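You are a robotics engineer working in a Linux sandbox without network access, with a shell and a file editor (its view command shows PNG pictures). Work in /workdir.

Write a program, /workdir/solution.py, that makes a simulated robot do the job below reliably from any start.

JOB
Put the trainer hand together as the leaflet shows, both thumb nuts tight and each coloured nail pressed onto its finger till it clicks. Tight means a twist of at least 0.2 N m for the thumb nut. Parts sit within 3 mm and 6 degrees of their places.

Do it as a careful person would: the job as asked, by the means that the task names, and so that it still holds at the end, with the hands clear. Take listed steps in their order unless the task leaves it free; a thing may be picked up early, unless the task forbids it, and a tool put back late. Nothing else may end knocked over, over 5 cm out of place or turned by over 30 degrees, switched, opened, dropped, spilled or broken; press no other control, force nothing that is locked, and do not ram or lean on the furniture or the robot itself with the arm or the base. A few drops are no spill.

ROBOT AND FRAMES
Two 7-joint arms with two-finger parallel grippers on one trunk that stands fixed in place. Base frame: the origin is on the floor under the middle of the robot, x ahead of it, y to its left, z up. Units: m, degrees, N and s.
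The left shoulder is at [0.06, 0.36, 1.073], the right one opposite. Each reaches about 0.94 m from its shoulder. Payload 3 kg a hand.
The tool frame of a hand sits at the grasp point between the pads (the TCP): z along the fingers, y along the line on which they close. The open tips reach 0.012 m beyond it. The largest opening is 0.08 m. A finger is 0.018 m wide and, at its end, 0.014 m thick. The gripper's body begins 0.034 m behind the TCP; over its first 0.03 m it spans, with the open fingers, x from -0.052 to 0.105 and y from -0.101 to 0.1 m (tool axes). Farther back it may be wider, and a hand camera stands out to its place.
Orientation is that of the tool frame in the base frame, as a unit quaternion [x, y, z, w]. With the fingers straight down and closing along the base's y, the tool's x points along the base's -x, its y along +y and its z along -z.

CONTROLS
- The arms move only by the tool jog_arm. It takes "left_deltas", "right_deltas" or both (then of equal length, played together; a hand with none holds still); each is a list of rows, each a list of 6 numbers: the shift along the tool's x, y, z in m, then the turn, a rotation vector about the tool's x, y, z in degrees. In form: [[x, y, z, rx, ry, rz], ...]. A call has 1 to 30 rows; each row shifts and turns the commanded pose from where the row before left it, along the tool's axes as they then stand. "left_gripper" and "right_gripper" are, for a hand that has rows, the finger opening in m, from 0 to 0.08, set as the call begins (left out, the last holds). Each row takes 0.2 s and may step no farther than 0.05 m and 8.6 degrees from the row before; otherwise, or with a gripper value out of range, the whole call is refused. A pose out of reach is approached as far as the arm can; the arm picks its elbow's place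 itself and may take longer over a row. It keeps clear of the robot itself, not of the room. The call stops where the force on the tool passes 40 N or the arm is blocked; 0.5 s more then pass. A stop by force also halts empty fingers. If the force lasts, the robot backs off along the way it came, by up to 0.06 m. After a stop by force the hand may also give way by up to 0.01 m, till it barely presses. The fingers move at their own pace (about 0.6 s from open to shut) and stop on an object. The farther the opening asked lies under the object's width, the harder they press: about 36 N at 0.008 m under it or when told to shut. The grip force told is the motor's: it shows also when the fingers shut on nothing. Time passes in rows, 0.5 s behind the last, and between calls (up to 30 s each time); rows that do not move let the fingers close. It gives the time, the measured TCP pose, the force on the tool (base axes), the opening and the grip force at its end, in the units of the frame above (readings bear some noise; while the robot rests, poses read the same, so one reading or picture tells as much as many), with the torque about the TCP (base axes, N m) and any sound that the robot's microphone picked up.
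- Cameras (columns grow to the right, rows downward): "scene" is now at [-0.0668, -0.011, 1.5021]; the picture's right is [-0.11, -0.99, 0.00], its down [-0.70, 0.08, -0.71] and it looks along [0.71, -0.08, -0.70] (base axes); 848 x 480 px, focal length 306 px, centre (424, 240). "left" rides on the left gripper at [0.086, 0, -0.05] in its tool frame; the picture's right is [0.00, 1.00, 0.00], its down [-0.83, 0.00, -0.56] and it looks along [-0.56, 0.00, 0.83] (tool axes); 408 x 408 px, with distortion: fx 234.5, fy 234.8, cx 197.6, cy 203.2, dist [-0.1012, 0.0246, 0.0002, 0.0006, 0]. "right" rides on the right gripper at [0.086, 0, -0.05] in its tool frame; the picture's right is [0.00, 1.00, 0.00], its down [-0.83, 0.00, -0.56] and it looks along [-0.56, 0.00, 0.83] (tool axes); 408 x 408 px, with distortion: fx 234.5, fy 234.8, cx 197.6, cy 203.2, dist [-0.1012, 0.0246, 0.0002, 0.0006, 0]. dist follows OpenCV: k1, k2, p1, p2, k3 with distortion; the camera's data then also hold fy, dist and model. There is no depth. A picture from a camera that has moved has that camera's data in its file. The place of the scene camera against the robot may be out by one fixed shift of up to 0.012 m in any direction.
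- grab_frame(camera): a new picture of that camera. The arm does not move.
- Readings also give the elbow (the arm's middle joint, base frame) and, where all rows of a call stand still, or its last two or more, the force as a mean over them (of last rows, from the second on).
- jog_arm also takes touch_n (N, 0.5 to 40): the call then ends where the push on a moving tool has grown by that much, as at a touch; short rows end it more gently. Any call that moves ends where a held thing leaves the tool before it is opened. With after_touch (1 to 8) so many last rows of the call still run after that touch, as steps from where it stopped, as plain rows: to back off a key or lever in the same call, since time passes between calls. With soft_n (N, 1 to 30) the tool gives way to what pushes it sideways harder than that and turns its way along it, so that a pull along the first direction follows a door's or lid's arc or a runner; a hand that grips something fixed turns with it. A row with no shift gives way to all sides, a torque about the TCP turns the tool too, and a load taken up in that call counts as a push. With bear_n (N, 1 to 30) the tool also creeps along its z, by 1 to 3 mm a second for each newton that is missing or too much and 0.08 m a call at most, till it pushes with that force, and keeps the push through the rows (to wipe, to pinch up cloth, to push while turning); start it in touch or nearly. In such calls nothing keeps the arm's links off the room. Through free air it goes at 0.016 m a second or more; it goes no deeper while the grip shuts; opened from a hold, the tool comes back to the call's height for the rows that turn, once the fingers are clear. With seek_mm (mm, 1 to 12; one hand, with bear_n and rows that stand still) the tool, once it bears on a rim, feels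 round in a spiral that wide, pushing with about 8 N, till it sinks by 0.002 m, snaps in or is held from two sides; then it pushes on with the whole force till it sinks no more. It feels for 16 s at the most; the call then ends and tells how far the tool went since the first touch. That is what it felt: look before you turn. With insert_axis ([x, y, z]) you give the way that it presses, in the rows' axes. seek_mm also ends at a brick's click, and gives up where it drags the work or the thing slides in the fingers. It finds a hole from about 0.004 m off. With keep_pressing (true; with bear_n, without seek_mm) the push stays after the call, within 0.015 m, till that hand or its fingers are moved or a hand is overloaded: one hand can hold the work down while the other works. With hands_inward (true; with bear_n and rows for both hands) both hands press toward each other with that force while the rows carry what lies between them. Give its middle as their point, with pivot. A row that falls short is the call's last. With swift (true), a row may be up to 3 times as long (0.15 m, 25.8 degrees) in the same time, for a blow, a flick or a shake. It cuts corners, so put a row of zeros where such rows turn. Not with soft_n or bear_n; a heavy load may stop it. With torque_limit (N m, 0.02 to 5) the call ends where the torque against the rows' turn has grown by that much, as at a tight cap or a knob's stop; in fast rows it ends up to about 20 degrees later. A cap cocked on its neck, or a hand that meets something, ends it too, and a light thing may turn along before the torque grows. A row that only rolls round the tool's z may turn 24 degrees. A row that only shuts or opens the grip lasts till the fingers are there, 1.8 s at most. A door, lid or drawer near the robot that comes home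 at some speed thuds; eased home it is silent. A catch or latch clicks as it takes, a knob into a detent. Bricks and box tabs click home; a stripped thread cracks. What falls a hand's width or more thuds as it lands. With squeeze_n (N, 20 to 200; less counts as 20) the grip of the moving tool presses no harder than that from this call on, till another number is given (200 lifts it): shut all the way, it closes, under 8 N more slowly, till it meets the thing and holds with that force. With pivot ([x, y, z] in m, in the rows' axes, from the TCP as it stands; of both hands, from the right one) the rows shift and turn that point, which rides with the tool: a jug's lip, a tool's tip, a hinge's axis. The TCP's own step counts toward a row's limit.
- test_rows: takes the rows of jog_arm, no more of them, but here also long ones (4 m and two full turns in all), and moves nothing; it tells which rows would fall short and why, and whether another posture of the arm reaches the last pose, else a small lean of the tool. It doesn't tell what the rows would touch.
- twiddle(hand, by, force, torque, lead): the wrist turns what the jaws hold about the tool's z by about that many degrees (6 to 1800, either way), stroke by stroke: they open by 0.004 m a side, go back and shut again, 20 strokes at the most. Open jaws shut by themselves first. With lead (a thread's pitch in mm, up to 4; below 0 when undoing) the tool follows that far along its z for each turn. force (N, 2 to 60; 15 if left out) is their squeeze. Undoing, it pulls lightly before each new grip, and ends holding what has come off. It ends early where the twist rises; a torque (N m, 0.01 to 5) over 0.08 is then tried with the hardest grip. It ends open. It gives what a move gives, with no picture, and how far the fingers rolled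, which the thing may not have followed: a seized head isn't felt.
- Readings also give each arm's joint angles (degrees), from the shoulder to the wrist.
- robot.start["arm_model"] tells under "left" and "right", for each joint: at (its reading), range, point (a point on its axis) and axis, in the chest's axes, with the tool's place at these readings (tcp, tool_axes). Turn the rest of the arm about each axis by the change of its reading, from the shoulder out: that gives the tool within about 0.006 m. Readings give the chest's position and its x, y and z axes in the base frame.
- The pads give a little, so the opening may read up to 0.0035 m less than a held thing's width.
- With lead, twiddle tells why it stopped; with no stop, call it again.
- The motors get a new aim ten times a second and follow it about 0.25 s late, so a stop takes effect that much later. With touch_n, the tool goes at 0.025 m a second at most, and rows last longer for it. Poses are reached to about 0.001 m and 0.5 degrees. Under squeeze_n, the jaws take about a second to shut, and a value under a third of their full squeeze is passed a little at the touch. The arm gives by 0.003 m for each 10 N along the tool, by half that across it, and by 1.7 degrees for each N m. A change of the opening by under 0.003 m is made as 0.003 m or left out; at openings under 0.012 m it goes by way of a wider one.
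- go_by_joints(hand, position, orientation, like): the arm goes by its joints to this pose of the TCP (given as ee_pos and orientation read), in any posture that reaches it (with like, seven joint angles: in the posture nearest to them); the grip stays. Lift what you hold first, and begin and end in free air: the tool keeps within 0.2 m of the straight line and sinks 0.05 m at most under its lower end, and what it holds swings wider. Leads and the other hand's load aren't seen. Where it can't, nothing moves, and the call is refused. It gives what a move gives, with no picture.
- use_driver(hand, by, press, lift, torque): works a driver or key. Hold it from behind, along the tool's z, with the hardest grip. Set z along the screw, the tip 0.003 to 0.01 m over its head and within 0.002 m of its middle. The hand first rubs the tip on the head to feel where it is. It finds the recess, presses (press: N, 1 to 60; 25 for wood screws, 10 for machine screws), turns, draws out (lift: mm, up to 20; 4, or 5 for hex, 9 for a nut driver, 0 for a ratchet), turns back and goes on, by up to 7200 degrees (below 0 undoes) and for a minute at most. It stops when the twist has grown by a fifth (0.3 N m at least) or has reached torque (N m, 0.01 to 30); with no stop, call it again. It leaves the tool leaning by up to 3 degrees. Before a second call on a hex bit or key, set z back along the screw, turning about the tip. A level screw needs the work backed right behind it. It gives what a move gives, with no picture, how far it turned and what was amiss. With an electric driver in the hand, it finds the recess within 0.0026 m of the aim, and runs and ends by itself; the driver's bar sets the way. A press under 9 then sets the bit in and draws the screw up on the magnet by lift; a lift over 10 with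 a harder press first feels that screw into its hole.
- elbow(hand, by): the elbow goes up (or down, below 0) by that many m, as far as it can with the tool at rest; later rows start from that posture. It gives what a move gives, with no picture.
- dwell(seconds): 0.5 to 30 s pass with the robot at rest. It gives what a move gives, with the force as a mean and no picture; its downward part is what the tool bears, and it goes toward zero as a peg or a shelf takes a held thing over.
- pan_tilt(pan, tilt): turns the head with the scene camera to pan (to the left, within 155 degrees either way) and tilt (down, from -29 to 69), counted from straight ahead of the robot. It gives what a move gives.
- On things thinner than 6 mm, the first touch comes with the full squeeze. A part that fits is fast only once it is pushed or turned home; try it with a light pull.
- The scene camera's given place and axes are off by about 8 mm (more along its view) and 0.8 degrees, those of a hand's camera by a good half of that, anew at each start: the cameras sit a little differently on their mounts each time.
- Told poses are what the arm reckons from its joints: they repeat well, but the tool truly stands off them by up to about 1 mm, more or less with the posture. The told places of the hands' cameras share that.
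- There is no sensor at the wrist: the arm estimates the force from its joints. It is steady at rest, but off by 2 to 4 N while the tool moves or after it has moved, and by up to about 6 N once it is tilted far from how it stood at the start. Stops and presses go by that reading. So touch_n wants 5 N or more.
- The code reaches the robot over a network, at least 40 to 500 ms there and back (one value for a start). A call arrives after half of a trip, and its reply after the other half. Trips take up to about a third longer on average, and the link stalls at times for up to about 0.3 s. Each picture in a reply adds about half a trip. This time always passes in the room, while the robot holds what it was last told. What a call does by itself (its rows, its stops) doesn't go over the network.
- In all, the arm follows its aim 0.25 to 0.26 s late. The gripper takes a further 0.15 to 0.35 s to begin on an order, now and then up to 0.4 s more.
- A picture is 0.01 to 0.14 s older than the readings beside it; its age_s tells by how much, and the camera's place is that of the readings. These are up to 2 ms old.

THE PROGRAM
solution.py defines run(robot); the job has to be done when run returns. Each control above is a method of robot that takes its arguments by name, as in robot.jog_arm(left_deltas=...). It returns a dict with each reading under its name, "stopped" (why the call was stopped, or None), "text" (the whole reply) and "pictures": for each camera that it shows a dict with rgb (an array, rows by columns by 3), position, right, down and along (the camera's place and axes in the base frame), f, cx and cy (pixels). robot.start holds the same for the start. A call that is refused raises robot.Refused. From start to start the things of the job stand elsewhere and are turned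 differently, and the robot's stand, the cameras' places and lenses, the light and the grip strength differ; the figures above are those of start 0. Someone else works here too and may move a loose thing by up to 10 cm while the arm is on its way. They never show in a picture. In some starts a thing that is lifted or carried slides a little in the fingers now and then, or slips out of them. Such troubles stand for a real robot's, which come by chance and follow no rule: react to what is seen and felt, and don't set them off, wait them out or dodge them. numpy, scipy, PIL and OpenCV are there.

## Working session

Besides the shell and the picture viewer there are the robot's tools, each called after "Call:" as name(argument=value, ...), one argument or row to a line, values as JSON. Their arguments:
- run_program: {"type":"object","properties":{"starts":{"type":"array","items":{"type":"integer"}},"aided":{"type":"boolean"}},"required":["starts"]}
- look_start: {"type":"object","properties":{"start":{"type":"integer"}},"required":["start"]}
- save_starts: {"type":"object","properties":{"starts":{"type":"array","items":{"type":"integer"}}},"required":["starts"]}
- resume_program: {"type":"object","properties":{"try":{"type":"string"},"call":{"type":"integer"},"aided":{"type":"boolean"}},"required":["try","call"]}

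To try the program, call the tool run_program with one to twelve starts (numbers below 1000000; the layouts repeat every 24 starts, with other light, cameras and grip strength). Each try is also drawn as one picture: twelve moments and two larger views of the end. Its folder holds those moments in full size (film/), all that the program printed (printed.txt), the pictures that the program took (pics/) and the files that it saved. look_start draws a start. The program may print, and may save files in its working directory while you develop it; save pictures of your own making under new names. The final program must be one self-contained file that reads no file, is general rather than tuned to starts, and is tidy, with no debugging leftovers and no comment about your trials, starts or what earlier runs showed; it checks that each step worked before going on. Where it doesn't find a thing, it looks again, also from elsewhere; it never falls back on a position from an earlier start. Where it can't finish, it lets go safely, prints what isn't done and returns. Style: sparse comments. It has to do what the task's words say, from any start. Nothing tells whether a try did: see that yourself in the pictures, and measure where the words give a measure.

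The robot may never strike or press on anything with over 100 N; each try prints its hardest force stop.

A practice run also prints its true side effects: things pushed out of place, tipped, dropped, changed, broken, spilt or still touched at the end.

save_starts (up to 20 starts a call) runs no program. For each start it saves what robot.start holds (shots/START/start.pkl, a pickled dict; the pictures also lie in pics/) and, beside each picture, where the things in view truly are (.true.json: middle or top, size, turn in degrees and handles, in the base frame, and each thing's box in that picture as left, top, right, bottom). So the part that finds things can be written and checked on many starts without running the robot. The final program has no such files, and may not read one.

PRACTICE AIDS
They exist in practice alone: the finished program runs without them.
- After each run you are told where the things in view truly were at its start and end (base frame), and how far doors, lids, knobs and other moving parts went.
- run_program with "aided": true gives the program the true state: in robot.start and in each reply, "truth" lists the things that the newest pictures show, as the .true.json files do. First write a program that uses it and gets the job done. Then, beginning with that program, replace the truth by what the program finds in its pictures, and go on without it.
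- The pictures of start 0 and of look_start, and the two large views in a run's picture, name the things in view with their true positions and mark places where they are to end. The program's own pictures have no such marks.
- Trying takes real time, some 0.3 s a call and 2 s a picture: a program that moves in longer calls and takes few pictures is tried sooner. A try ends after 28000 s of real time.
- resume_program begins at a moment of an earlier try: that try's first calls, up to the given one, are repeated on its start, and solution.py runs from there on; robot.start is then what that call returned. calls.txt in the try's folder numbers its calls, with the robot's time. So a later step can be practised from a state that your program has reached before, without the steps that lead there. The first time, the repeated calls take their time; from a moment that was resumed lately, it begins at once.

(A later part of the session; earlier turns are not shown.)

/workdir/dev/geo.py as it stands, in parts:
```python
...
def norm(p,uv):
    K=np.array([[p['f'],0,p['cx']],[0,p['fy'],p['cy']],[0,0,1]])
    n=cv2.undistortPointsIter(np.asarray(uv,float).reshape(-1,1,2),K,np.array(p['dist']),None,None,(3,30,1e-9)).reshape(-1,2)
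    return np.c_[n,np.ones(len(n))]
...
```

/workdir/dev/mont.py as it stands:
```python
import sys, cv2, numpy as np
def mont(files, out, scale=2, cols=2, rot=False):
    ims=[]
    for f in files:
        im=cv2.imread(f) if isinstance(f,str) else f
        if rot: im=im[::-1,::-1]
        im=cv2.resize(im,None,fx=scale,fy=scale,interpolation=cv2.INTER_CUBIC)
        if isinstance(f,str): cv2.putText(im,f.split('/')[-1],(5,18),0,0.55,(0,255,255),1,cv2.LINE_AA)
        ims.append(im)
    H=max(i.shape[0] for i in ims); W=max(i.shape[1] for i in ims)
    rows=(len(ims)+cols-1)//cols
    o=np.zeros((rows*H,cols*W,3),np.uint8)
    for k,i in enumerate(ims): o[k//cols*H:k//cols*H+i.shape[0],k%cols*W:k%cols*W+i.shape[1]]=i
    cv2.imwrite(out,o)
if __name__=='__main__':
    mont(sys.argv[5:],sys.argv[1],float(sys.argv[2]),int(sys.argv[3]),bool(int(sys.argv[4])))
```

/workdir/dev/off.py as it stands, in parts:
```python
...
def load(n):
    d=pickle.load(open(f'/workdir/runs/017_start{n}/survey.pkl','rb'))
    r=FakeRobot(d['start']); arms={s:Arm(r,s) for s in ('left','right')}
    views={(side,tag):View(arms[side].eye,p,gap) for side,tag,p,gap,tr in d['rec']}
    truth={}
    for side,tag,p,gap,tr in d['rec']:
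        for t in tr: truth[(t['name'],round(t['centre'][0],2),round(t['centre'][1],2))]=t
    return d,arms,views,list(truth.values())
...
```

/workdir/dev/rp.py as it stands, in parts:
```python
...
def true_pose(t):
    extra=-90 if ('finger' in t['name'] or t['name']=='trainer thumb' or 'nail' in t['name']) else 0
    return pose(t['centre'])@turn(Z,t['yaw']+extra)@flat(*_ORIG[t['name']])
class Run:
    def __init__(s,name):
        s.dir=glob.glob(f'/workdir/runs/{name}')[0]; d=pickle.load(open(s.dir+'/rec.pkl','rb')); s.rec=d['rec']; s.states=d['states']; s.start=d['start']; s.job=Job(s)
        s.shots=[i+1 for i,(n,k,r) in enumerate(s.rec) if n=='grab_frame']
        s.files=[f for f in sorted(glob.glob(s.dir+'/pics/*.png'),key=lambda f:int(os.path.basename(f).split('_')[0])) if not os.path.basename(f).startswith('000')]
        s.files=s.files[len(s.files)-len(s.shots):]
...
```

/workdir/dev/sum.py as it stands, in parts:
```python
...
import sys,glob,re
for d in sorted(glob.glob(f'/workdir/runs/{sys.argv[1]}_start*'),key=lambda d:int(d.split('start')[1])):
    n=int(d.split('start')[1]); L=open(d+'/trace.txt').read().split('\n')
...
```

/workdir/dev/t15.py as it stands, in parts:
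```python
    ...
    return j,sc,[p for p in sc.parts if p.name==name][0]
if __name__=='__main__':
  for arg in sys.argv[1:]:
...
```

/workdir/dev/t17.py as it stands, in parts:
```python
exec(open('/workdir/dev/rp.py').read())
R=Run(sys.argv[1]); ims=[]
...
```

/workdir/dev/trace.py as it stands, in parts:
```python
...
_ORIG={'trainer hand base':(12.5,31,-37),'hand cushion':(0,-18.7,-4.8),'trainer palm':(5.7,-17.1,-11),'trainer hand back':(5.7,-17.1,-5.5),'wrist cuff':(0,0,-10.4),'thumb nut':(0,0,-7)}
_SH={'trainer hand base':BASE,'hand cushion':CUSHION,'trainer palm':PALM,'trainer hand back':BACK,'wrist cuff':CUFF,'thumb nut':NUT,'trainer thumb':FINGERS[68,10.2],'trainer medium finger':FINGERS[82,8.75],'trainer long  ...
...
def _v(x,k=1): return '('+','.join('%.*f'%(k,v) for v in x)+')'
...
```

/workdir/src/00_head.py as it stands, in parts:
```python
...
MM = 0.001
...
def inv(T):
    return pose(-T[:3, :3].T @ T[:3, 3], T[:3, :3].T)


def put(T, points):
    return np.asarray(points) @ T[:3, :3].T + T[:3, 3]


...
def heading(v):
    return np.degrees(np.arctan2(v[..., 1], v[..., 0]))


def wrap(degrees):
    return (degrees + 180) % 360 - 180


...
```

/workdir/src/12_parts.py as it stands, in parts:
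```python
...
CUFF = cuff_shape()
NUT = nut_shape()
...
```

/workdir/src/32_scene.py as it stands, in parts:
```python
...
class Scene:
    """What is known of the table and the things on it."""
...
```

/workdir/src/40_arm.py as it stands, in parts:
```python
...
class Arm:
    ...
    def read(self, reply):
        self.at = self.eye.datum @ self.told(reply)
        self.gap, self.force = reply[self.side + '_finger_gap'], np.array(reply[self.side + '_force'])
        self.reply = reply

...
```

Call:
run_program(
  starts=[48,56,65,64,67,55,71,53,62,51,60,68],
  aided=true,
)

```text
start 48: the program ran to its end; ended at 2019 s after 919 calls; force stops 0; side effects: none; picture: runs/026_start48/film.png
truly, at the start (base frame, m): trainer hand base middle [0.79, -0.049, 0.777], turned -101.0 degrees; hand cushion middle [0.88, 0.118, 0.76], turned -90.0 degrees; trainer palm middle [0.878, 0.207, 0.766], turned -90.0 degrees; trainer hand back middle [0.878, 0.308, 0.76], turned -90.0 degrees; wrist cuff middle [0.715, 0.314, 0.755], turned 169.0 degrees; trainer thumb middle [0.788, -0.378, 0.762], turned -89.0 degrees; trainer medium finger middle [0.831, -0.223, 0.76], turned -110.0 degrees; trainer long finger middle [0.788, -0.278, 0.763], turned -89.0 degrees; trainer medium finger middle [0.789, -0.428, 0.763], turned -89.0 degrees; trainer short finger middle [0.787, -0.328, 0.762], turned -89.0 degrees; thumb nut middle [0.724, 0.145, 0.755], turned -45.0 degrees; thumb nut middle [0.789, 0.288, 0.755], turned 94.0 degrees; purple trainer nail middle [0.679, -0.33, 0.763], turned -89.0 degrees; red trainer nail middle [0.68, -0.43, 0.763], turned -89.0 degrees; teal trainer nail middle [0.678, -0.23, 0.763], turned -89.0 degrees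; yellow trainer nail middle [0.678, -0.28, 0.763], turned -89.0 degrees
truly, at the end (base frame, m): trainer hand base middle [0.738, -0.033, 0.777], turned -102.0 degrees; hand cushion middle [0.785, -0.054, 0.759], turned -101.0 degrees; trainer palm middle [0.785, -0.05, 0.775], turned -101.0 degrees; trainer hand back middle [0.784, -0.05, 0.791], turned -101.0 degrees; wrist cuff middle [0.822, -0.062, 0.791], turned 83.0 degrees; trainer thumb middle [0.771, 0.022, 0.781], turned -163.0 degrees; trainer medium finger middle [0.701, -0.049, 0.782], turned -88.0 degrees; trainer long finger middle [0.696, -0.02, 0.782], turned -107.0 degrees; trainer medium finger middle [0.711, 0.007, 0.781], turned -123.0 degrees; trainer short finger middle [0.7, -0.082, 0.781], turned -80.0 degrees; thumb nut middle [0.767, -0.051, 0.803], turned -48.0 degrees; thumb nut middle [0.822, -0.062, 0.808], turned 53.0 degrees; purple trainer nail middle [0.762, 0.05, 0.788], turned -160.0 degrees; red trainer nail middle [0.681, 0.026, 0.788], turned -121.0 degrees; teal trainer nail middle [0.655, -0.007, 0.788], turned -106.0 degrees; yellow trainer nail middle [0.665, -0.049, 0.788], turned -95.0 degrees
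the part slipped out of the grip
The trainer hand is together.
sim 2019 s, cpu 127 s, calls 919

start 56: the program ran to its end; ended at 1383 s after 658 calls; force stops 0; side effects: none; picture: runs/026_start56/film.png
truly, at the start (base frame, m): trainer hand base middle [0.756, -0.026, 0.777], turned -80.0 degrees; hand cushion middle [0.842, 0.146, 0.76], turned -89.0 degrees; trainer palm middle [0.839, 0.236, 0.766], turned -89.0 degrees; trainer hand back middle [0.837, 0.337, 0.76], turned -89.0 degrees; wrist cuff middle [0.652, 0.295, 0.75], turned -101.0 degrees; trainer thumb middle [0.821, -0.406, 0.763], turned -141.0 degrees; trainer medium finger middle [0.909, -0.393, 0.752], turned 163.0 degrees; trainer long finger middle [0.796, -0.274, 0.763], turned 85.0 degrees; trainer medium finger middle [0.651, -0.33, 0.748], turned 7.0 degrees; trainer short finger middle [0.811, -0.319, 0.762], turned 89.0 degrees; thumb nut middle [0.748, 0.305, 0.755], turned -135.0 degrees; thumb nut middle [0.654, 0.198, 0.747], turned -149.0 degrees; purple trainer nail middle [0.701, -0.31, 0.763], turned -90.0 degrees; red trainer nail middle [0.701, -0.41, 0.763], turned -90.0 degrees; teal trainer nail middle [0.701, -0.21, 0.763], turned -90.0 degrees; yellow trainer nail middle [0.701, -0.26, 0.763], turned -90.0 degrees
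truly, at the end (base frame, m): trainer hand base middle [0.684, -0.053, 0.777], turned -80.0 degrees; hand cushion middle [0.736, -0.057, 0.759], turned -80.0 degrees; trainer palm middle [0.734, -0.051, 0.775], turned -80.0 degrees; trainer hand back middle [0.734, -0.051, 0.791], turned -79.0 degrees; wrist cuff middle [0.772, -0.049, 0.791], turned 100.0 degrees; trainer thumb middle [0.695, 0.009, 0.781], turned -140.0 degrees; trainer medium finger middle [0.653, -0.087, 0.781], turned -73.0 degrees; trainer long finger middle [0.641, -0.057, 0.781], turned -87.0 degrees; trainer medium finger middle [0.645, -0.025, 0.781], turned -102.0 degrees; trainer short finger middle [0.668, -0.112, 0.781], turned -60.0 degrees; thumb nut middle [0.717, -0.059, 0.803], turned 169.0 degrees; thumb nut middle [0.773, -0.05, 0.808], turned 152.0 degrees; purple trainer nail middle [0.676, 0.031, 0.788], turned -139.0 degrees; red trainer nail middle [0.61, -0.018, 0.788], turned -101.0 degrees; teal trainer nail middle [0.597, -0.059, 0.788], turned -88.0 degrees; yellow trainer nail middle [0.618, -0.098, 0.788], turned -74.0 degrees
truly, parts that move: pink mailer front wall turns from 90 (shut) to 0 (open) degrees: 0 at the start, 0 to 0 on the way, 0 at the end; pink mailer right front ear turns from 90 (shut) to 0 (open) degrees: -0 at the start, -0 to -0 on the way, -0 at the end
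The trainer hand is together.
sim 1383 s, cpu 98 s, calls 658

start 65: the program ran to its end; ended at 1546 s after 812 calls; force stops 1, the hardest at 40 N; side effects: none; picture: runs/026_start65/film.png
truly, at the start (base frame, m): trainer hand base middle [0.758, 0.087, 0.777], turned 91.0 degrees; hand cushion middle [0.834, 0.286, 0.76], turned -82.0 degrees; trainer palm middle [0.82, 0.374, 0.766], turned -82.0 degrees; trainer hand back middle [0.805, 0.474, 0.76], turned -82.0 degrees; wrist cuff middle [0.692, 0.51, 0.755], turned -111.0 degrees; trainer thumb middle [0.782, -0.25, 0.758], turned -178.0 degrees; trainer medium finger middle [0.914, -0.217, 0.753], turned 102.0 degrees; trainer long finger middle [0.77, -0.156, 0.76], turned 134.0 degrees; trainer medium finger middle [0.814, -0.317, 0.763], turned -87.0 degrees; trainer short finger middle [0.652, -0.281, 0.748], turned -161.0 degrees; thumb nut middle [0.668, 0.315, 0.755], turned -43.0 degrees; thumb nut middle [0.665, 0.252, 0.749], turned -175.0 degrees; purple trainer nail middle [0.7, -0.222, 0.763], turned -87.0 degrees; red trainer nail middle [0.705, -0.322, 0.763], turned -87.0 degrees; teal trainer nail middle [0.696, -0.122, 0.763], turned -87.0 degrees; yellow trainer nail middle [0.698, -0.172, 0.763], turned -87.0 degrees
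truly, at the end (base frame, m): trainer hand base middle [0.672, 0.024, 0.777], turned 92.0 degrees; hand cushion middle [0.621, 0.034, 0.759], turned 91.0 degrees; trainer palm middle [0.623, 0.03, 0.775], turned 93.0 degrees; trainer hand back middle [0.624, 0.028, 0.791], turned 92.0 degrees; wrist cuff middle [0.585, 0.032, 0.791], turned -88.0 degrees; trainer thumb middle [0.652, -0.04, 0.781], turned 43.0 degrees; trainer medium finger middle [0.708, 0.053, 0.781], turned 97.0 degrees; trainer long finger middle [0.713, 0.018, 0.781], turned 90.0 degrees; trainer medium finger middle [0.708, -0.008, 0.781], turned 71.0 degrees; trainer short finger middle [0.698, 0.08, 0.781], turned 111.0 degrees; thumb nut middle [0.64, 0.035, 0.803], turned -84.0 degrees; thumb nut middle [0.584, 0.033, 0.808], turned 91.0 degrees; purple trainer nail middle [0.672, -0.062, 0.788], turned 33.0 degrees; teal trainer nail middle [0.756, 0.018, 0.788], turned 89.0 degrees; blue trainer nail middle [0.724, 0.091, 0.788], turned 112.0 degrees; left trainer hand board middle [0.772, 0.38, 0.747], turned -82.0 degrees
the part slipped out of the grip
the cushion has moved
the part slipped out of the grip
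the part slipped out of the grip
The trainer hand is together.
sim 1546 s, cpu 113 s, calls 812

start 64: the program ran to its end; ended at 1553 s after 833 calls; force stops 0; side effects: none; picture: runs/026_start64/film.png
truly, at the start (base frame, m): trainer hand base middle [0.748, -0.017, 0.777], turned -95.0 degrees; hand cushion middle [0.83, 0.161, 0.76], turned -92.0 degrees; trainer palm middle [0.831, 0.25, 0.766], turned -92.0 degrees; trainer hand back middle [0.835, 0.351, 0.76], turned -92.0 degrees; wrist cuff middle [0.659, 0.278, 0.755], turned 7.0 degrees; trainer thumb middle [0.831, -0.347, 0.762], turned -86.0 degrees; trainer medium finger middle [0.728, -0.138, 0.747], turned -94.0 degrees; trainer long finger middle [0.811, -0.26, 0.763], turned -90.0 degrees; trainer medium finger middle [0.81, -0.41, 0.763], turned -90.0 degrees; trainer short finger middle [0.638, -0.259, 0.752], turned 124.0 degrees; thumb nut middle [0.675, 0.227, 0.755], turned 48.0 degrees; thumb nut middle [0.666, 0.398, 0.75], turned 154.0 degrees; purple trainer nail middle [0.701, -0.31, 0.763], turned -90.0 degrees; red trainer nail middle [0.701, -0.41, 0.763], turned -90.0 degrees; teal trainer nail middle [0.701, -0.21, 0.763], turned -90.0 degrees; yellow trainer nail middle [0.701, -0.26, 0.763], turned -90.0 degrees
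truly, at the end (base frame, m): trainer hand base middle [0.676, -0.003, 0.777], turned -95.0 degrees; hand cushion middle [0.726, -0.019, 0.759], turned -94.0 degrees; trainer palm middle [0.724, -0.014, 0.775], turned -96.0 degrees; trainer hand back middle [0.724, -0.014, 0.791], turned -95.0 degrees; wrist cuff middle [0.763, -0.022, 0.791], turned 85.0 degrees; trainer thumb middle [0.702, 0.055, 0.781], turned -154.0 degrees; trainer medium finger middle [0.636, -0.027, 0.781], turned -86.0 degrees; trainer long finger middle [0.632, 0.006, 0.781], turned -101.0 degrees; trainer medium finger middle [0.645, 0.034, 0.781], turned -115.0 degrees; trainer short finger middle [0.644, -0.055, 0.781], turned -73.0 degrees; thumb nut middle [0.707, -0.017, 0.803], turned 11.0 degrees; thumb nut middle [0.763, -0.022, 0.814], turned -29.0 degrees; purple trainer nail middle [0.702, -0.31, 0.763], turned -90.0 degrees; red trainer nail middle [0.702, -0.41, 0.763], turned -90.0 degrees; teal trainer nail middle [0.702, -0.21, 0.763], turned -90.0 degrees; yellow trainer nail middle [0.699, -0.25, 0.756], turned -91.0 degrees
truly, parts that move: pink mailer front wall turns from 90 (shut) to 0 (open) degrees: 0 at the start, 0 to 0 on the way, 0 at the end; pink mailer right front ear turns from 90 (shut) to 0 (open) degrees: -0 at the start, -0 to -0 on the way, -0 at the end; pink mailer left front ear turns from 90 (shut) to 0 (open) degrees: -0 at the start, -0 to -0 on the way, -0 at the end; nail bar stool seat turns from 0 (shut) to 360 (open) degrees: 0 at the start, 0 to 0 on the way, 0 at the end
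the rear nut is nowhere to be seen
Not done: rear nut, purple nail, blue nail, teal nail, red nail, yellow nail
sim 1553 s, cpu 201 s, calls 833

start 67: the program ran to its end; ended at 1787 s after 968 calls; force stops 0; side effects: none; picture: runs/026_start67/film.png
truly, at the start (base frame, m): trainer hand base middle [0.778, -0.013, 0.777], turned 6.0 degrees; hand cushion middle [0.83, 0.168, 0.76], turned -90.0 degrees; trainer palm middle [0.828, 0.257, 0.766], turned -90.0 degrees; trainer hand back middle [0.828, 0.358, 0.76], turned -90.0 degrees; wrist cuff middle [0.619, 0.17, 0.75], turned -94.0 degrees; trainer thumb middle [0.805, -0.344, 0.762], turned -87.0 degrees; trainer medium finger middle [0.797, -0.195, 0.763], turned -87.0 degrees; trainer long finger middle [0.626, -0.396, 0.747], turned -1.0 degrees; trainer medium finger middle [0.837, -0.402, 0.761], turned 97.0 degrees; trainer short finger middle [0.848, -0.25, 0.759], turned -58.0 degrees; thumb nut middle [0.687, 0.42, 0.747], turned 122.0 degrees; thumb nut middle [0.729, 0.164, 0.755], turned 75.0 degrees; purple trainer nail middle [0.694, -0.301, 0.763], turned -87.0 degrees; red trainer nail middle [0.7, -0.401, 0.763], turned -87.0 degrees; teal trainer nail middle [0.688, -0.201, 0.763], turned -87.0 degrees; yellow trainer nail middle [0.691, -0.251, 0.763], turned -87.0 degrees
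truly, at the end (base frame, m): trainer hand base middle [0.718, -0.032, 0.777], turned 6.0 degrees; hand cushion middle [0.724, 0.019, 0.759], turned 6.0 degrees; trainer palm middle [0.72, 0.018, 0.775], turned 5.0 degrees; trainer hand back middle [0.72, 0.018, 0.791], turned 6.0 degrees; wrist cuff middle [0.722, 0.056, 0.791], turned 6.0 degrees; trainer thumb middle [0.656, -0.018, 0.781], turned -52.0 degrees; trainer medium finger middle [0.75, -0.065, 0.781], turned 15.0 degrees; trainer long finger middle [0.718, -0.076, 0.781], turned 1.0 degrees; trainer medium finger middle [0.685, -0.069, 0.781], turned -9.0 degrees; trainer short finger middle [0.777, -0.053, 0.781], turned 29.0 degrees; thumb nut middle [0.721, 0.057, 0.808], turned 92.0 degrees; thumb nut middle [0.727, 0.001, 0.803], turned 42.0 degrees; purple trainer nail middle [0.633, -0.036, 0.788], turned -51.0 degrees; red trainer nail middle [0.678, -0.105, 0.788], turned -15.0 degrees; teal trainer nail middle [0.719, -0.119, 0.788], turned 0.0 degrees; yellow trainer nail middle [0.759, -0.1, 0.788], turned 14.0 degrees
the part slipped out of the grip
the part slipped out of the grip
The trainer hand is together.
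sim 1787 s, cpu 140 s, calls 968

start 55: the program ran to its end; ended at 1987 s after 998 calls; force stops 0; side effects: none; picture: runs/026_start55/film.png
truly, at the start (base frame, m): trainer hand base middle [0.742, -0.022, 0.777], turned -99.0 degrees; hand cushion middle [0.82, 0.152, 0.76], turned -90.0 degrees; trainer palm middle [0.819, 0.242, 0.766], turned -90.0 degrees; trainer hand back middle [0.819, 0.343, 0.76], turned -90.0 degrees; wrist cuff middle [0.609, 0.288, 0.75], turned -86.0 degrees; trainer thumb middle [0.743, -0.363, 0.762], turned -92.0 degrees; trainer medium finger middle [0.774, -0.168, 0.748], turned -88.0 degrees; trainer long finger middle [0.747, -0.263, 0.763], turned -92.0 degrees; trainer medium finger middle [0.742, -0.413, 0.763], turned -92.0 degrees; trainer short finger middle [0.744, -0.313, 0.762], turned -92.0 degrees; thumb nut middle [0.708, 0.174, 0.755], turned -66.0 degrees; thumb nut middle [0.659, 0.374, 0.755], turned -87.0 degrees; purple trainer nail middle [0.636, -0.31, 0.763], turned -92.0 degrees; red trainer nail middle [0.633, -0.41, 0.763], turned -92.0 degrees; teal trainer nail middle [0.639, -0.21, 0.763], turned -92.0 degrees; yellow trainer nail middle [0.638, -0.26, 0.763], turned -92.0 degrees
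truly, at the end (base frame, m): trainer hand base middle [0.684, -0.018, 0.777], turned -99.0 degrees; hand cushion middle [0.731, -0.038, 0.759], turned -99.0 degrees; trainer palm middle [0.732, -0.032, 0.775], turned -99.0 degrees; trainer hand back middle [0.732, -0.032, 0.791], turned -99.0 degrees; wrist cuff middle [0.769, -0.043, 0.791], turned 81.0 degrees; trainer thumb middle [0.714, 0.039, 0.781], turned -161.0 degrees; trainer medium finger middle [0.643, -0.038, 0.781], turned -92.0 degrees; trainer long finger middle [0.642, -0.006, 0.781], turned -106.0 degrees; trainer medium finger middle [0.655, 0.021, 0.781], turned -119.0 degrees; trainer short finger middle [0.65, -0.072, 0.781], turned -89.0 degrees; thumb nut middle [0.713, -0.035, 0.803], turned -115.0 degrees; thumb nut middle [0.769, -0.044, 0.808], turned -146.0 degrees; red trainer nail middle [0.623, 0.039, 0.788], turned -120.0 degrees; teal trainer nail middle [0.6, 0.006, 0.788], turned -106.0 degrees; yellow trainer nail middle [0.607, -0.037, 0.788], turned -93.0 degrees; blue trainer nail middle [0.622, -0.073, 0.788], turned -80.0 degrees
truly, parts that move: pink mailer front wall turns from 90 (shut) to 0 (open) degrees: 0 at the start, 0 to 0 on the way, 0 at the end; pink mailer right front ear turns from 90 (shut) to 0 (open) degrees: -0 at the start, -0 to -0 on the way, -0 at the end; pink mailer left front ear turns from 90 (shut) to 0 (open) degrees: -0 at the start, -0 to -0 on the way, -0 at the end; nail bar stool seat turns from 0 (shut) to 360 (open) degrees: 0 at the start, 0 to 0 on the way, 0 at the end
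the part slipped out of the grip
the part slipped out of the grip
The trainer hand is together.
sim 1987 s, cpu 114 s, calls 998

start 71: the program ran to its end; ended at 1448 s after 698 calls; force stops 0; side effects: none; picture: runs/026_start71/film.png
truly, at the start (base frame, m): trainer hand base middle [0.77, -0.011, 0.777], turned -175.0 degrees; hand cushion middle [0.83, 0.167, 0.76], turned -90.0 degrees; trainer palm middle [0.828, 0.256, 0.766], turned -90.0 degrees; trainer hand back middle [0.829, 0.357, 0.76], turned -90.0 degrees; wrist cuff middle [0.692, 0.322, 0.758], turned -60.0 degrees; trainer thumb middle [0.749, -0.383, 0.762], turned -82.0 degrees; trainer medium finger middle [0.696, -0.163, 0.748], turned -49.0 degrees; trainer long finger middle [0.736, -0.284, 0.763], turned -82.0 degrees; trainer medium finger middle [0.796, -0.414, 0.76], turned -80.0 degrees; trainer short finger middle [0.742, -0.334, 0.762], turned -82.0 degrees; thumb nut middle [0.666, 0.421, 0.747], turned 93.0 degrees; thumb nut middle [0.68, 0.155, 0.755], turned -156.0 degrees; purple trainer nail middle [0.635, -0.348, 0.763], turned -82.0 degrees; red trainer nail middle [0.648, -0.448, 0.763], turned -82.0 degrees; teal trainer nail middle [0.621, -0.249, 0.763], turned -82.0 degrees; yellow trainer nail middle [0.628, -0.299, 0.763], turned -82.0 degrees
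truly, at the end (base frame, m): trainer hand base middle [0.673, -0.005, 0.777], turned -176.0 degrees; hand cushion middle [0.664, -0.056, 0.759], turned -176.0 degrees; trainer palm middle [0.67, -0.055, 0.775], turned -176.0 degrees; trainer hand back middle [0.669, -0.055, 0.791], turned -175.0 degrees; wrist cuff middle [0.666, -0.094, 0.791], turned -174.0 degrees; trainer thumb middle [0.734, -0.021, 0.781], turned 126.0 degrees; trainer medium finger middle [0.705, 0.032, 0.781], turned 163.0 degrees; trainer long finger middle [0.674, 0.039, 0.781], turned 177.0 degrees; trainer medium finger middle [0.643, 0.03, 0.781], turned -170.0 degrees; trainer short finger middle [0.616, 0.019, 0.781], turned -155.0 degrees; thumb nut middle [0.663, -0.038, 0.803], turned -19.0 degrees; thumb nut middle [0.667, -0.093, 0.808], turned 175.0 degrees; purple trainer nail middle [0.757, -0.004, 0.788], turned 124.0 degrees; red trainer nail middle [0.716, 0.067, 0.788], turned 165.0 degrees; teal trainer nail middle [0.676, 0.082, 0.788], turned 179.0 degrees; yellow trainer nail middle [0.636, 0.066, 0.788], turned -168.0 degrees
the base has moved
The trainer hand is together.
sim 1448 s, cpu 101 s, calls 698

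start 53: the program ran to its end; ended at 1433 s after 643 calls; force stops 0; side effects: none; picture: runs/026_start53/film.png
truly, at the start (base frame, m): trainer hand base middle [0.734, -0.016, 0.777], turned -71.0 degrees; hand cushion middle [0.839, 0.196, 0.76], turned -86.0 degrees; trainer palm middle [0.831, 0.285, 0.766], turned -86.0 degrees; trainer hand back middle [0.823, 0.386, 0.76], turned -86.0 degrees; wrist cuff middle [0.681, 0.379, 0.758], turned 91.0 degrees; trainer thumb middle [0.798, -0.417, 0.761], turned -26.0 degrees; trainer medium finger middle [0.903, -0.334, 0.756], turned -154.0 degrees; trainer long finger middle [0.822, -0.266, 0.763], turned -89.0 degrees; trainer medium finger middle [0.644, -0.366, 0.748], turned 177.0 degrees; trainer short finger middle [0.82, -0.341, 0.763], turned 88.0 degrees; thumb nut middle [0.677, 0.259, 0.755], turned -152.0 degrees; thumb nut middle [0.73, 0.285, 0.755], turned 157.0 degrees; purple trainer nail middle [0.713, -0.317, 0.763], turned -89.0 degrees; red trainer nail middle [0.714, -0.417, 0.763], turned -89.0 degrees; teal trainer nail middle [0.712, -0.217, 0.763], turned -89.0 degrees; yellow trainer nail middle [0.712, -0.267, 0.763], turned -89.0 degrees
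truly, at the end (base frame, m): trainer hand base middle [0.696, 0.014, 0.777], turned -72.0 degrees; trainer palm middle [0.745, 0.022, 0.775], turned -71.0 degrees; trainer hand back middle [0.745, 0.022, 0.791], turned -71.0 degrees; wrist cuff middle [0.782, 0.03, 0.791], turned -72.0 degrees; trainer thumb middle [0.697, 0.077, 0.781], turned -135.0 degrees; trainer medium finger middle [0.669, -0.025, 0.781], turned -67.0 degrees; trainer long finger middle [0.653, 0.004, 0.781], turned -81.0 degrees; trainer medium finger middle [0.652, 0.035, 0.781], turned -96.0 degrees; trainer short finger middle [0.687, -0.048, 0.781], turned -54.0 degrees; thumb nut middle [0.73, 0.012, 0.803], turned 170.0 degrees; thumb nut middle [0.783, 0.029, 0.808], turned 115.0 degrees; purple trainer nail middle [0.676, 0.097, 0.788], turned -133.0 degrees; red trainer nail middle [0.616, 0.039, 0.788], turned -95.0 degrees; teal trainer nail middle [0.611, -0.003, 0.788], turned -81.0 degrees; yellow trainer nail middle [0.636, -0.039, 0.788], turned -68.0 degrees; blue trainer nail middle [0.665, -0.065, 0.788], turned -53.0 degrees
truly, parts that move: pink mailer front wall turns from 90 (shut) to 0 (open) degrees: 0 at the start, 0 to 0 on the way, 0 at the end; pink mailer left front ear turns from 90 (shut) to 0 (open) degrees: -0 at the start, -0 to -0 on the way, -0 at the end; pink mailer right front ear turns from 90 (shut) to 0 (open) degrees: -0 at the start, -0 to -0 on the way, -0 at the end
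The trainer hand is together.
sim 1433 s, cpu 89 s, calls 643

start 62: the program ran to its end; ended at 1449 s after 711 calls; force stops 0; side effects: none; picture: runs/026_start62/film.png
truly, at the start (base frame, m): trainer hand base middle [0.747, -0.119, 0.777], turned -93.0 degrees; hand cushion middle [0.816, 0.077, 0.76], turned -85.0 degrees; trainer palm middle [0.807, 0.165, 0.766], turned -85.0 degrees; trainer hand back middle [0.798, 0.266, 0.76], turned -85.0 degrees; wrist cuff middle [0.661, 0.218, 0.758], turned 108.0 degrees; trainer thumb middle [0.731, -0.463, 0.756], turned 4.0 degrees; trainer medium finger middle [0.759, -0.274, 0.748], turned -75.0 degrees; trainer long finger middle [0.782, -0.371, 0.763], turned -82.0 degrees; trainer medium finger middle [0.803, -0.52, 0.763], turned -82.0 degrees; trainer short finger middle [0.828, -0.417, 0.76], turned 91.0 degrees; thumb nut middle [0.663, 0.309, 0.751], turned -156.0 degrees; thumb nut middle [0.675, 0.106, 0.755], turned -38.0 degrees; purple trainer nail middle [0.681, -0.436, 0.763], turned -82.0 degrees; red trainer nail middle [0.695, -0.535, 0.763], turned -82.0 degrees; teal trainer nail middle [0.667, -0.337, 0.763], turned -82.0 degrees; yellow trainer nail middle [0.674, -0.387, 0.763], turned -82.0 degrees
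truly, at the end (base frame, m): trainer hand base middle [0.675, -0.078, 0.777], turned -93.0 degrees; hand cushion middle [0.725, -0.093, 0.759], turned -93.0 degrees; trainer palm middle [0.725, -0.088, 0.775], turned -93.0 degrees; trainer hand back middle [0.725, -0.088, 0.791], turned -92.0 degrees; wrist cuff middle [0.763, -0.095, 0.791], turned 87.0 degrees; trainer thumb middle [0.698, -0.02, 0.781], turned -151.0 degrees; trainer medium finger middle [0.638, -0.104, 0.781], turned -87.0 degrees; trainer long finger middle [0.633, -0.073, 0.781], turned -100.0 degrees; trainer medium finger middle [0.643, -0.043, 0.781], turned -114.0 degrees; trainer short finger middle [0.646, -0.132, 0.781], turned -74.0 degrees; thumb nut middle [0.763, -0.095, 0.808], turned -172.0 degrees; thumb nut middle [0.707, -0.092, 0.803], turned -78.0 degrees; purple trainer nail middle [0.684, 0.006, 0.788], turned -153.0 degrees; red trainer nail middle [0.609, -0.029, 0.788], turned -112.0 degrees; teal trainer nail middle [0.59, -0.065, 0.788], turned -100.0 degrees; yellow trainer nail middle [0.602, -0.106, 0.788], turned -87.0 degrees
the part slipped out of the grip
The trainer hand is together.
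sim 1449 s, cpu 90 s, calls 711

start 51: the program ran to its end; ended at 1167 s after 632 calls; force stops 0; side effects: none; picture: runs/026_start51/film.png
truly, at the start (base frame, m): trainer hand base middle [0.785, -0.062, 0.777], turned -89.0 degrees; hand cushion middle [0.808, 0.113, 0.76], turned -85.0 degrees; trainer palm middle [0.799, 0.202, 0.766], turned -85.0 degrees; trainer hand back middle [0.79, 0.303, 0.76], turned -85.0 degrees; wrist cuff middle [0.668, 0.307, 0.758], turned 61.0 degrees; trainer thumb middle [0.81, -0.41, 0.762], turned -90.0 degrees; trainer medium finger middle [0.803, -0.249, 0.763], turned -119.0 degrees; trainer long finger middle [0.811, -0.31, 0.763], turned -90.0 degrees; trainer medium finger middle [0.644, -0.395, 0.749], turned -85.0 degrees; trainer short finger middle [0.809, -0.36, 0.762], turned -90.0 degrees; thumb nut middle [0.652, 0.209, 0.755], turned -172.0 degrees; thumb nut middle [0.675, 0.16, 0.755], turned -49.0 degrees; purple trainer nail middle [0.701, -0.36, 0.763], turned -90.0 degrees; red trainer nail middle [0.701, -0.46, 0.763], turned -90.0 degrees; teal trainer nail middle [0.701, -0.26, 0.763], turned -90.0 degrees; yellow trainer nail middle [0.701, -0.31, 0.763], turned -90.0 degrees
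truly, at the end (base frame, m): trainer hand base middle [0.676, -0.05, 0.777], turned -89.0 degrees; hand cushion middle [0.727, -0.062, 0.759], turned -89.0 degrees; trainer palm middle [0.726, -0.056, 0.775], turned -91.0 degrees; trainer hand back middle [0.726, -0.057, 0.791], turned -90.0 degrees; wrist cuff middle [0.764, -0.062, 0.791], turned 91.0 degrees; trainer thumb middle [0.697, 0.011, 0.781], turned -148.0 degrees; trainer medium finger middle [0.642, -0.016, 0.781], turned -109.0 degrees; trainer long finger middle [0.633, -0.046, 0.781], turned -95.0 degrees; trainer medium finger middle [0.639, -0.077, 0.781], turned -82.0 degrees; trainer short finger middle [0.65, -0.105, 0.781], turned -67.0 degrees; thumb nut middle [0.708, -0.062, 0.803], turned 159.0 degrees; thumb nut middle [0.764, -0.061, 0.808], turned -79.0 degrees; red trainer nail middle [0.608, -0.004, 0.788], turned -110.0 degrees; teal trainer nail middle [0.59, -0.043, 0.788], turned -95.0 degrees; yellow trainer nail middle [0.603, -0.082, 0.788], turned -82.0 degrees; blue trainer nail middle [0.624, -0.116, 0.788], turned -67.0 degrees
truly, parts that move: pink mailer front wall turns from 90 (shut) to 0 (open) degrees: 0 at the start, 0 to 0 on the way, 0 at the end; pink mailer right front ear turns from 90 (shut) to 0 (open) degrees: -0 at the start, -0 to -0 on the way, -0 at the end; pink mailer left front ear turns from 90 (shut) to 0 (open) degrees: -0 at the start, -0 to -0 on the way, -0 at the end; nail bar stool seat turns from 0 (shut) to 360 (open) degrees: 0 at the start, 0 to 0 on the way, 0 at the end
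The trainer hand is together.
sim 1167 s, cpu 84 s, calls 632

start 60: the program ran to its end; ended at 1773 s after 909 calls; force stops 1, the hardest at 44 N; side effects: none; picture: runs/026_start60/film.png
truly, at the start (base frame, m): trainer hand base middle [0.747, 0.007, 0.777], turned -92.0 degrees; hand cushion middle [0.823, 0.184, 0.76], turned -90.0 degrees; trainer palm middle [0.822, 0.273, 0.766], turned -90.0 degrees; trainer hand back middle [0.822, 0.374, 0.76], turned -90.0 degrees; wrist cuff middle [0.683, 0.42, 0.755], turned 66.0 degrees; trainer thumb middle [0.661, -0.222, 0.748], turned -178.0 degrees; trainer medium finger middle [0.817, -0.211, 0.763], turned -92.0 degrees; trainer long finger middle [0.861, -0.357, 0.76], turned -92.0 degrees; trainer medium finger middle [0.811, -0.411, 0.763], turned -92.0 degrees; trainer short finger middle [0.809, -0.278, 0.763], turned 130.0 degrees; thumb nut middle [0.679, 0.328, 0.755], turned -91.0 degrees; thumb nut middle [0.671, 0.197, 0.755], turned 108.0 degrees; purple trainer nail middle [0.705, -0.308, 0.763], turned -92.0 degrees; red trainer nail middle [0.702, -0.408, 0.763], turned -92.0 degrees; teal trainer nail middle [0.708, -0.208, 0.763], turned -92.0 degrees; yellow trainer nail middle [0.707, -0.258, 0.763], turned -92.0 degrees
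truly, at the end (base frame, m): trainer hand base middle [0.672, 0.022, 0.777], turned -92.0 degrees; hand cushion middle [0.723, 0.009, 0.759], turned -93.0 degrees; trainer palm middle [0.721, 0.013, 0.775], turned -93.0 degrees; trainer hand back middle [0.721, 0.014, 0.791], turned -93.0 degrees; wrist cuff middle [0.759, 0.007, 0.791], turned 87.0 degrees; trainer thumb middle [0.695, 0.081, 0.781], turned -151.0 degrees; trainer medium finger middle [0.633, -0.004, 0.781], turned -85.0 degrees; trainer long finger middle [0.632, 0.032, 0.781], turned -93.0 degrees; trainer medium finger middle [0.638, 0.058, 0.781], turned -112.0 degrees; trainer short finger middle [0.641, -0.032, 0.781], turned -72.0 degrees; thumb nut middle [0.704, 0.009, 0.803], turned -156.0 degrees; thumb nut middle [0.76, 0.007, 0.808], turned 41.0 degrees; purple trainer nail middle [0.681, 0.107, 0.788], turned -151.0 degrees; red trainer nail middle [0.604, 0.072, 0.788], turned -110.0 degrees; teal trainer nail middle [0.589, 0.035, 0.788], turned -99.0 degrees; yellow trainer nail middle [0.597, -0.007, 0.788], turned -86.0 degrees
truly, parts that move: pink mailer front wall turns from 90 (shut) to 0 (open) degrees: 0 at the start, 0 to 0 on the way, 0 at the end; pink mailer right front ear turns from 90 (shut) to 0 (open) degrees: -0 at the start, -0 to -0 on the way, -0 at the end
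The trainer hand is together.
sim 1773 s, cpu 85 s, calls 909

start 68: the program ran to its end; ended at 820 s after 453 calls; force stops 0; side effects: none; picture: runs/026_start68/film.png
truly, at the start (base frame, m): trainer hand base middle [0.769, -0.083, 0.777], turned -78.0 degrees; hand cushion middle [0.821, 0.16, 0.76], turned -87.0 degrees; trainer palm middle [0.814, 0.249, 0.766], turned -87.0 degrees; trainer hand back middle [0.808, 0.35, 0.76], turned -87.0 degrees; wrist cuff middle [0.653, 0.134, 0.755], turned 35.0 degrees; trainer thumb middle [0.857, -0.459, 0.759], turned -77.0 degrees; trainer medium finger middle [0.808, -0.262, 0.763], turned -92.0 degrees; trainer long finger middle [0.807, -0.312, 0.763], turned -92.0 degrees; trainer medium finger middle [0.64, -0.277, 0.748], turned 24.0 degrees; trainer short finger middle [0.804, -0.362, 0.762], turned -92.0 degrees; thumb nut middle [0.652, 0.285, 0.755], turned -42.0 degrees; thumb nut middle [0.724, 0.187, 0.755], turned -108.0 degrees; purple trainer nail middle [0.696, -0.359, 0.763], turned -92.0 degrees; red trainer nail middle [0.693, -0.459, 0.763], turned -92.0 degrees; teal trainer nail middle [0.7, -0.259, 0.763], turned -92.0 degrees; yellow trainer nail middle [0.698, -0.309, 0.763], turned -92.0 degrees
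truly, at the end (base frame, m): trainer hand base middle [0.688, -0.056, 0.777], turned -78.0 degrees; hand cushion middle [0.74, -0.058, 0.759], turned -78.0 degrees; trainer palm middle [0.738, -0.052, 0.775], turned -78.0 degrees; trainer hand back middle [0.737, -0.052, 0.791], turned -79.0 degrees; wrist cuff middle [0.776, -0.05, 0.791], turned -78.0 degrees; trainer thumb middle [0.696, 0.008, 0.781], turned -139.0 degrees; trainer medium finger middle [0.647, -0.03, 0.781], turned -99.0 degrees; trainer long finger middle [0.645, -0.061, 0.781], turned -85.0 degrees; trainer medium finger middle [0.658, -0.09, 0.781], turned -71.0 degrees; trainer short finger middle [0.673, -0.115, 0.781], turned -58.0 degrees; thumb nut middle [0.722, -0.061, 0.803], turned -116.0 degrees; thumb nut middle [0.68, 0.069, 0.753], turned -161.0 degrees; purple trainer nail middle [0.696, -0.359, 0.763], turned -92.0 degrees; red trainer nail middle [0.693, -0.459, 0.763], turned -92.0 degrees; teal trainer nail middle [0.7, -0.259, 0.763], turned -92.0 degrees; yellow trainer nail middle [0.698, -0.309, 0.763], turned -92.0 degrees
the part slipped out of the grip
the part slipped out of the grip
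the base has moved
 1907, in mount
    self.recover()
    ~~~~~~~~~~~~^^
  File "solution.py", line 2056, in new
    try: r=old(j,*a,**k)
           ~~~^^^^^^^^^^
  File "solution.py", line 1923, in recover
    self.recover(tries - 1)
    ~~~~~~~~~~~~^^^^^^^^^^^
  File "solution.py", line 2053, in new
    c=pre(j,*a) if pre else None
      ~~~^^^^^^
TypeError: <lambda>() takes 1 positional argument but 2 were given

sim 820 s, cpu 78 s, calls 453
```

```bash
cd /workdir && cat > dev/fin.py <<'E'
# true seat errors over time (aided runs): python3 dev/fin.py RUN
exec(open('/workdir/dev/rp.py').read())
def eye_err(truth):
    b=[t for t in truth if t['name']=='trainer hand base']
    if not b: return {}
    B=true_pose(b[0]); out={}
    for p in PARTS:
        for t in truth:
            if _SH.get(t['name']) is p.shape:
                c=put(inv(B@p.seat),t['centre'])+np.array(_ORIG[t['name']])*MM
                if np.linalg.norm(c[:2])<.012 and abs(c[2])<.009:
                    O=inv(B@p.seat)@true_pose(t); dy=wrap(heading(O[:3,0])); dy=0 if p.shape is NUT else wrap(2*dy)/2 if p.shape is CUFF else dy
                    out[p.name]=(np.linalg.norm(c[:2])/MM,c[2]/MM,dy,t['tilt'],np.linalg.norm(O[:2,3])/MM if p.shape is not CUFF else 0)
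    return out
PARTS=Scene().parts
if __name__=='__main__':
  for d in sorted(glob.glob(f'/workdir/runs/{sys.argv[1]}_start*'),key=lambda d:int(d.split('start')[1])):
    rec=pickle.load(open(d+'/rec.pkl','rb'))['rec']; last={}; ev=[]
    for i,(n,k,r) in enumerate(rec):
        if n=='grab_frame' and r.get('truth'):
            for name,e in eye_err(r['truth']).items():
                if 'finger' in name or name=='thumb':
                    off=e[4]>3.6
                    if name in last and (last[name][4]>3.6)!=off and e[3]<4 and abs(e[1])<1.5: ev.append('%s %s@%d'%(name[:5],'OFF' if off else 'on',i+1))
                    if e[3]>=4 or abs(e[1])>=1.5: continue
                last[name]=e
    worst=max(last.items(),key=lambda x:x[1][0])
    print(d.split('/')[-1],len(last),'worst %s %.1f'%(worst[0],worst[1][0]),'| bad:',[(n,*[round(float(v),1) for v in e]) for n,e in last.items() if e[0]>2.6 or abs(e[1])>1.8 or abs(e[2])>4.5 or e[4]>3.6],ev)
E
python3 dev/fin.py 026
```

```text
026_start48 15 worst ring finger 6.9 | bad: [('ring finger', 6.9, 0.8, 7.0, 0.0, 10.1), ('cuff', 2.0, 1.5, 5.0, 0.0, 0.0), ('yellow nail', 5.1, 0.4, 0.0, 0.0, 5.1)] ['ring  OFF@861']
026_start51 16 worst index finger 2.5 | bad: [] []
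026_start53 15 worst red nail 2.0 | bad: [] []
026_start55 16 worst little finger 4.1 | bad: [('little finger', 4.1, -0.2, -11.0, 0.0, 9.3), ('purple nail', 3.2, 0.4, -1.0, 0.0, 3.1)] ['littl OFF@580']
026_start56 16 worst little finger 2.4 | bad: [] []
026_start60 16 worst middle finger 6.6 | bad: [('middle finger', 6.6, -0.2, 6.0, 0.0, 10.5), ('teal nail', 3.6, 0.4, 0.0, 0.0, 3.6)] ['middl OFF@791']
026_start62 15 worst middle finger 2.9 | bad: [('middle finger', 2.9, -0.2, -0.0, 0.0, 2.9)] []
026_start64 11 worst cushion 1.8 | bad: [('rear nut', 1.8, 7.1, 0.0, 0.0, 1.8)] []
026_start65 15 worst middle finger 5.5 | bad: [('thumb', 4.4, -0.2, 12.0, 0.0, 10.5), ('middle finger', 5.5, -0.2, 5.0, 0.0, 8.6), ('purple nail', 3.6, 0.4, 2.0, 0.0, 3.6), ('teal nail', 3.1, 0.4, 4.0, 0.0, 3.2)] ['thumb OFF@501', 'middl OFF@683']
026_start67 15 worst index finger 3.7 | bad: [('index finger', 3.7, -0.2, 6.0, 0.0, 7.5)] ['index OFF@894']
026_start68 10 worst little finger 2.0 | bad: [] []
026_start71 15 worst back 1.6 | bad: [] []
```

```bash
cd /workdir && show(){ echo "== $1 $4"; awk -v a=$2 -v b=$3 '$1>=a && $1<=b' runs/026_start$1/trace.txt | grep -v "grasp\|track_base" | sed 's/  */ /g' | cut -c1-125; }; show 67 858 900 index; show 55 545 582 little
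```

```text
== 67 index
 858 1650 press_on True fast=True off(-0.6,-1.3,2.9) F(0,-4,-1) | hover base 0.63 n307 miss(-0.6,1.0)
 864 1656 inspect teal nail True score0.90 n121 area292 err(0.8,-0.2,-0.2) yaw-0.1 tilt 1/0 seat(0.8,0.2,1.1)
 864 1656 mount red nail
 868 1660 inspect red nail True score0.88 n117 area313 err(-0.7,-0.4,0.7) yaw0.3 tilt 1/0 at(699,-400,764) gap0.30
 872 1664 inspect index finger True score0.81 n276 area1170 err(0.8,0.2,0.0) yaw0.5 tilt 1/0 seat(1.2,0.0,1.6)
 872 1664 pick red nail r G(2,0,13) lean1/0 open12 room13.2 c1.8
 878 1673 place lift0.0 lean0 play6 c1.9
 881 1677 look_in_hand score0.61/0.63/0.62 n28 moved(-0.1,-0.3,-0.1)(-0.0,-0.2,-0.1) err(0.0,-0.3,0.8) yaw-0.1 tilt 0/1
 887 1686 press to6 at(0.7,1.4,1.1) F6.1 h2.8
 889 1688 ~ jog_arm {} None HEARD snap F (-6,-8,14) z57.8 gap14.9 []
 889 1688 press to16 at(1.4,1.6,-0.0) F11.5 h3.3
 890 1690 press_on True fast=True off(1.2,0.8,1.8) F(1,-6,-3) | hover base 0.64 n265 miss(-0.7,1.1)
 896 1696 inspect red nail True score0.87 n120 area303 err(0.6,0.4,-0.3) yaw0.1 tilt 0/1 seat(2.6,1.1,0.4)
 896 1696 mount yellow nail
 900 1700 inspect yellow nail True score0.94 n118 area334 err(-0.2,0.7,1.0) yaw0.1 tilt 2/0 at(691,-250,764) gap0.34
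== 55 little
 546 1439 press to6 at(-0.5,-1.6,1.4) F6.8 h3.3
 550 1445 press to6 at(0.1,1.1,0.5) F6.7 h2.4
 553 1449 press to6 at(1.2,-1.3,1.2) F6.3 h3.0
 558 1456 press to6 at(1.9,0.9,0.2) F6.6 h2.0
 560 1459 press to6 at(-3.1,-1.7,3.1) F5.2 h4.5
 562 1463 press to6 at(-0.2,3.0,2.2) F7.4 h4.3
 565 1468 press to6 at(0.3,-2.8,1.1) F7.6 h3.2
 569 1474 press to6 at(1.9,1.3,1.1) F6.5 h2.9
 575 1481 press to26 at(0.4,1.2,-0.7) F25.7 h6.6
 576 1482 press_on True fast=False off(2.8,2.2,4.5) F(-2,-0,-0) | hover base 0.73 n301 miss(0.1,-0.5)
 582 1486 inspect blue nail True score0.93 n125 area281 err(-0.2,0.0,-0.4) yaw-1.3 tilt 14/14 seat(4.9,1.2,14.3)
```

```bash
cd /workdir && cat > dev/tl.py <<'E'
# timeline of one part's true offset: python3 dev/tl.py RUN_startN name
exec(open('/workdir/dev/fin.py').read().split("if __name__")[0])
for arg in sys.argv[1:]:
    run,name=arg.split(':'); rec=pickle.load(open(f'/workdir/runs/{run}/rec.pkl','rb'))['rec']; p=[p for p in PARTS if p.name==name][0]; prev=None; s=[]; pi=0
    for i,(n,k,r) in enumerate(rec):
        if n=='grab_frame' and r.get('truth'):
            b=[t for t in r['truth'] if t['name']=='trainer hand base']
            for t in r['truth']:
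                if b and _SH.get(t['name']) is p.shape:
                    O=inv(true_pose(b[0])@p.seat)@true_pose(t)
                    if np.linalg.norm(O[:3,3])<.016:
                        e=np.r_[O[:3,3]/MM,heading(O[:3,0]),t['tilt']]
                        if prev is None or np.abs(e-prev).max()>1.9: s.append('%d-%d:%s'%(pi,i+1,_v(e,0))); prev=e
                        pi=i+1
    print(arg,' '.join(s))
E
python3 dev/tl.py "026_start48:ring finger" "026_start55:little finger" "026_start60:middle finger" "026_start65:thumb" "026_start65:middle finger" "026_start67:index finger"
```

```text
026_start48:ring finger 0-330:(-2,-0,-0,1,0) 809-861:(-5,-9,1,7,0)
026_start55:little finger 0-151:(-2,-0,-0,-0,0) 525-580:(-3,8,-0,-11,0) 594-630:(-5,8,-0,-11,0) 659-692:(-5,11,-0,-12,0) 722-751:(-0,10,1,-12,3) 753-765:(-1,10,-0,-12,0)
026_start60:middle finger 0-173:(-1,-1,-0,-0,0) 731-791:(-6,-10,-0,6,0) 859-885:(-4,-10,-0,6,0)
026_start65:thumb 0-193:(-1,-1,-0,1,0) 464-501:(2,-11,-0,12,0)
026_start65:middle finger 0-240:(-1,-1,-0,-0,0) 625-683:(-4,-10,-0,6,0) 685-698:(-2,-9,-0,6,0)
026_start67:index finger 0-420:(-2,-3,-0,0,0) 881-894:(-1,-6,1,6,1)
```

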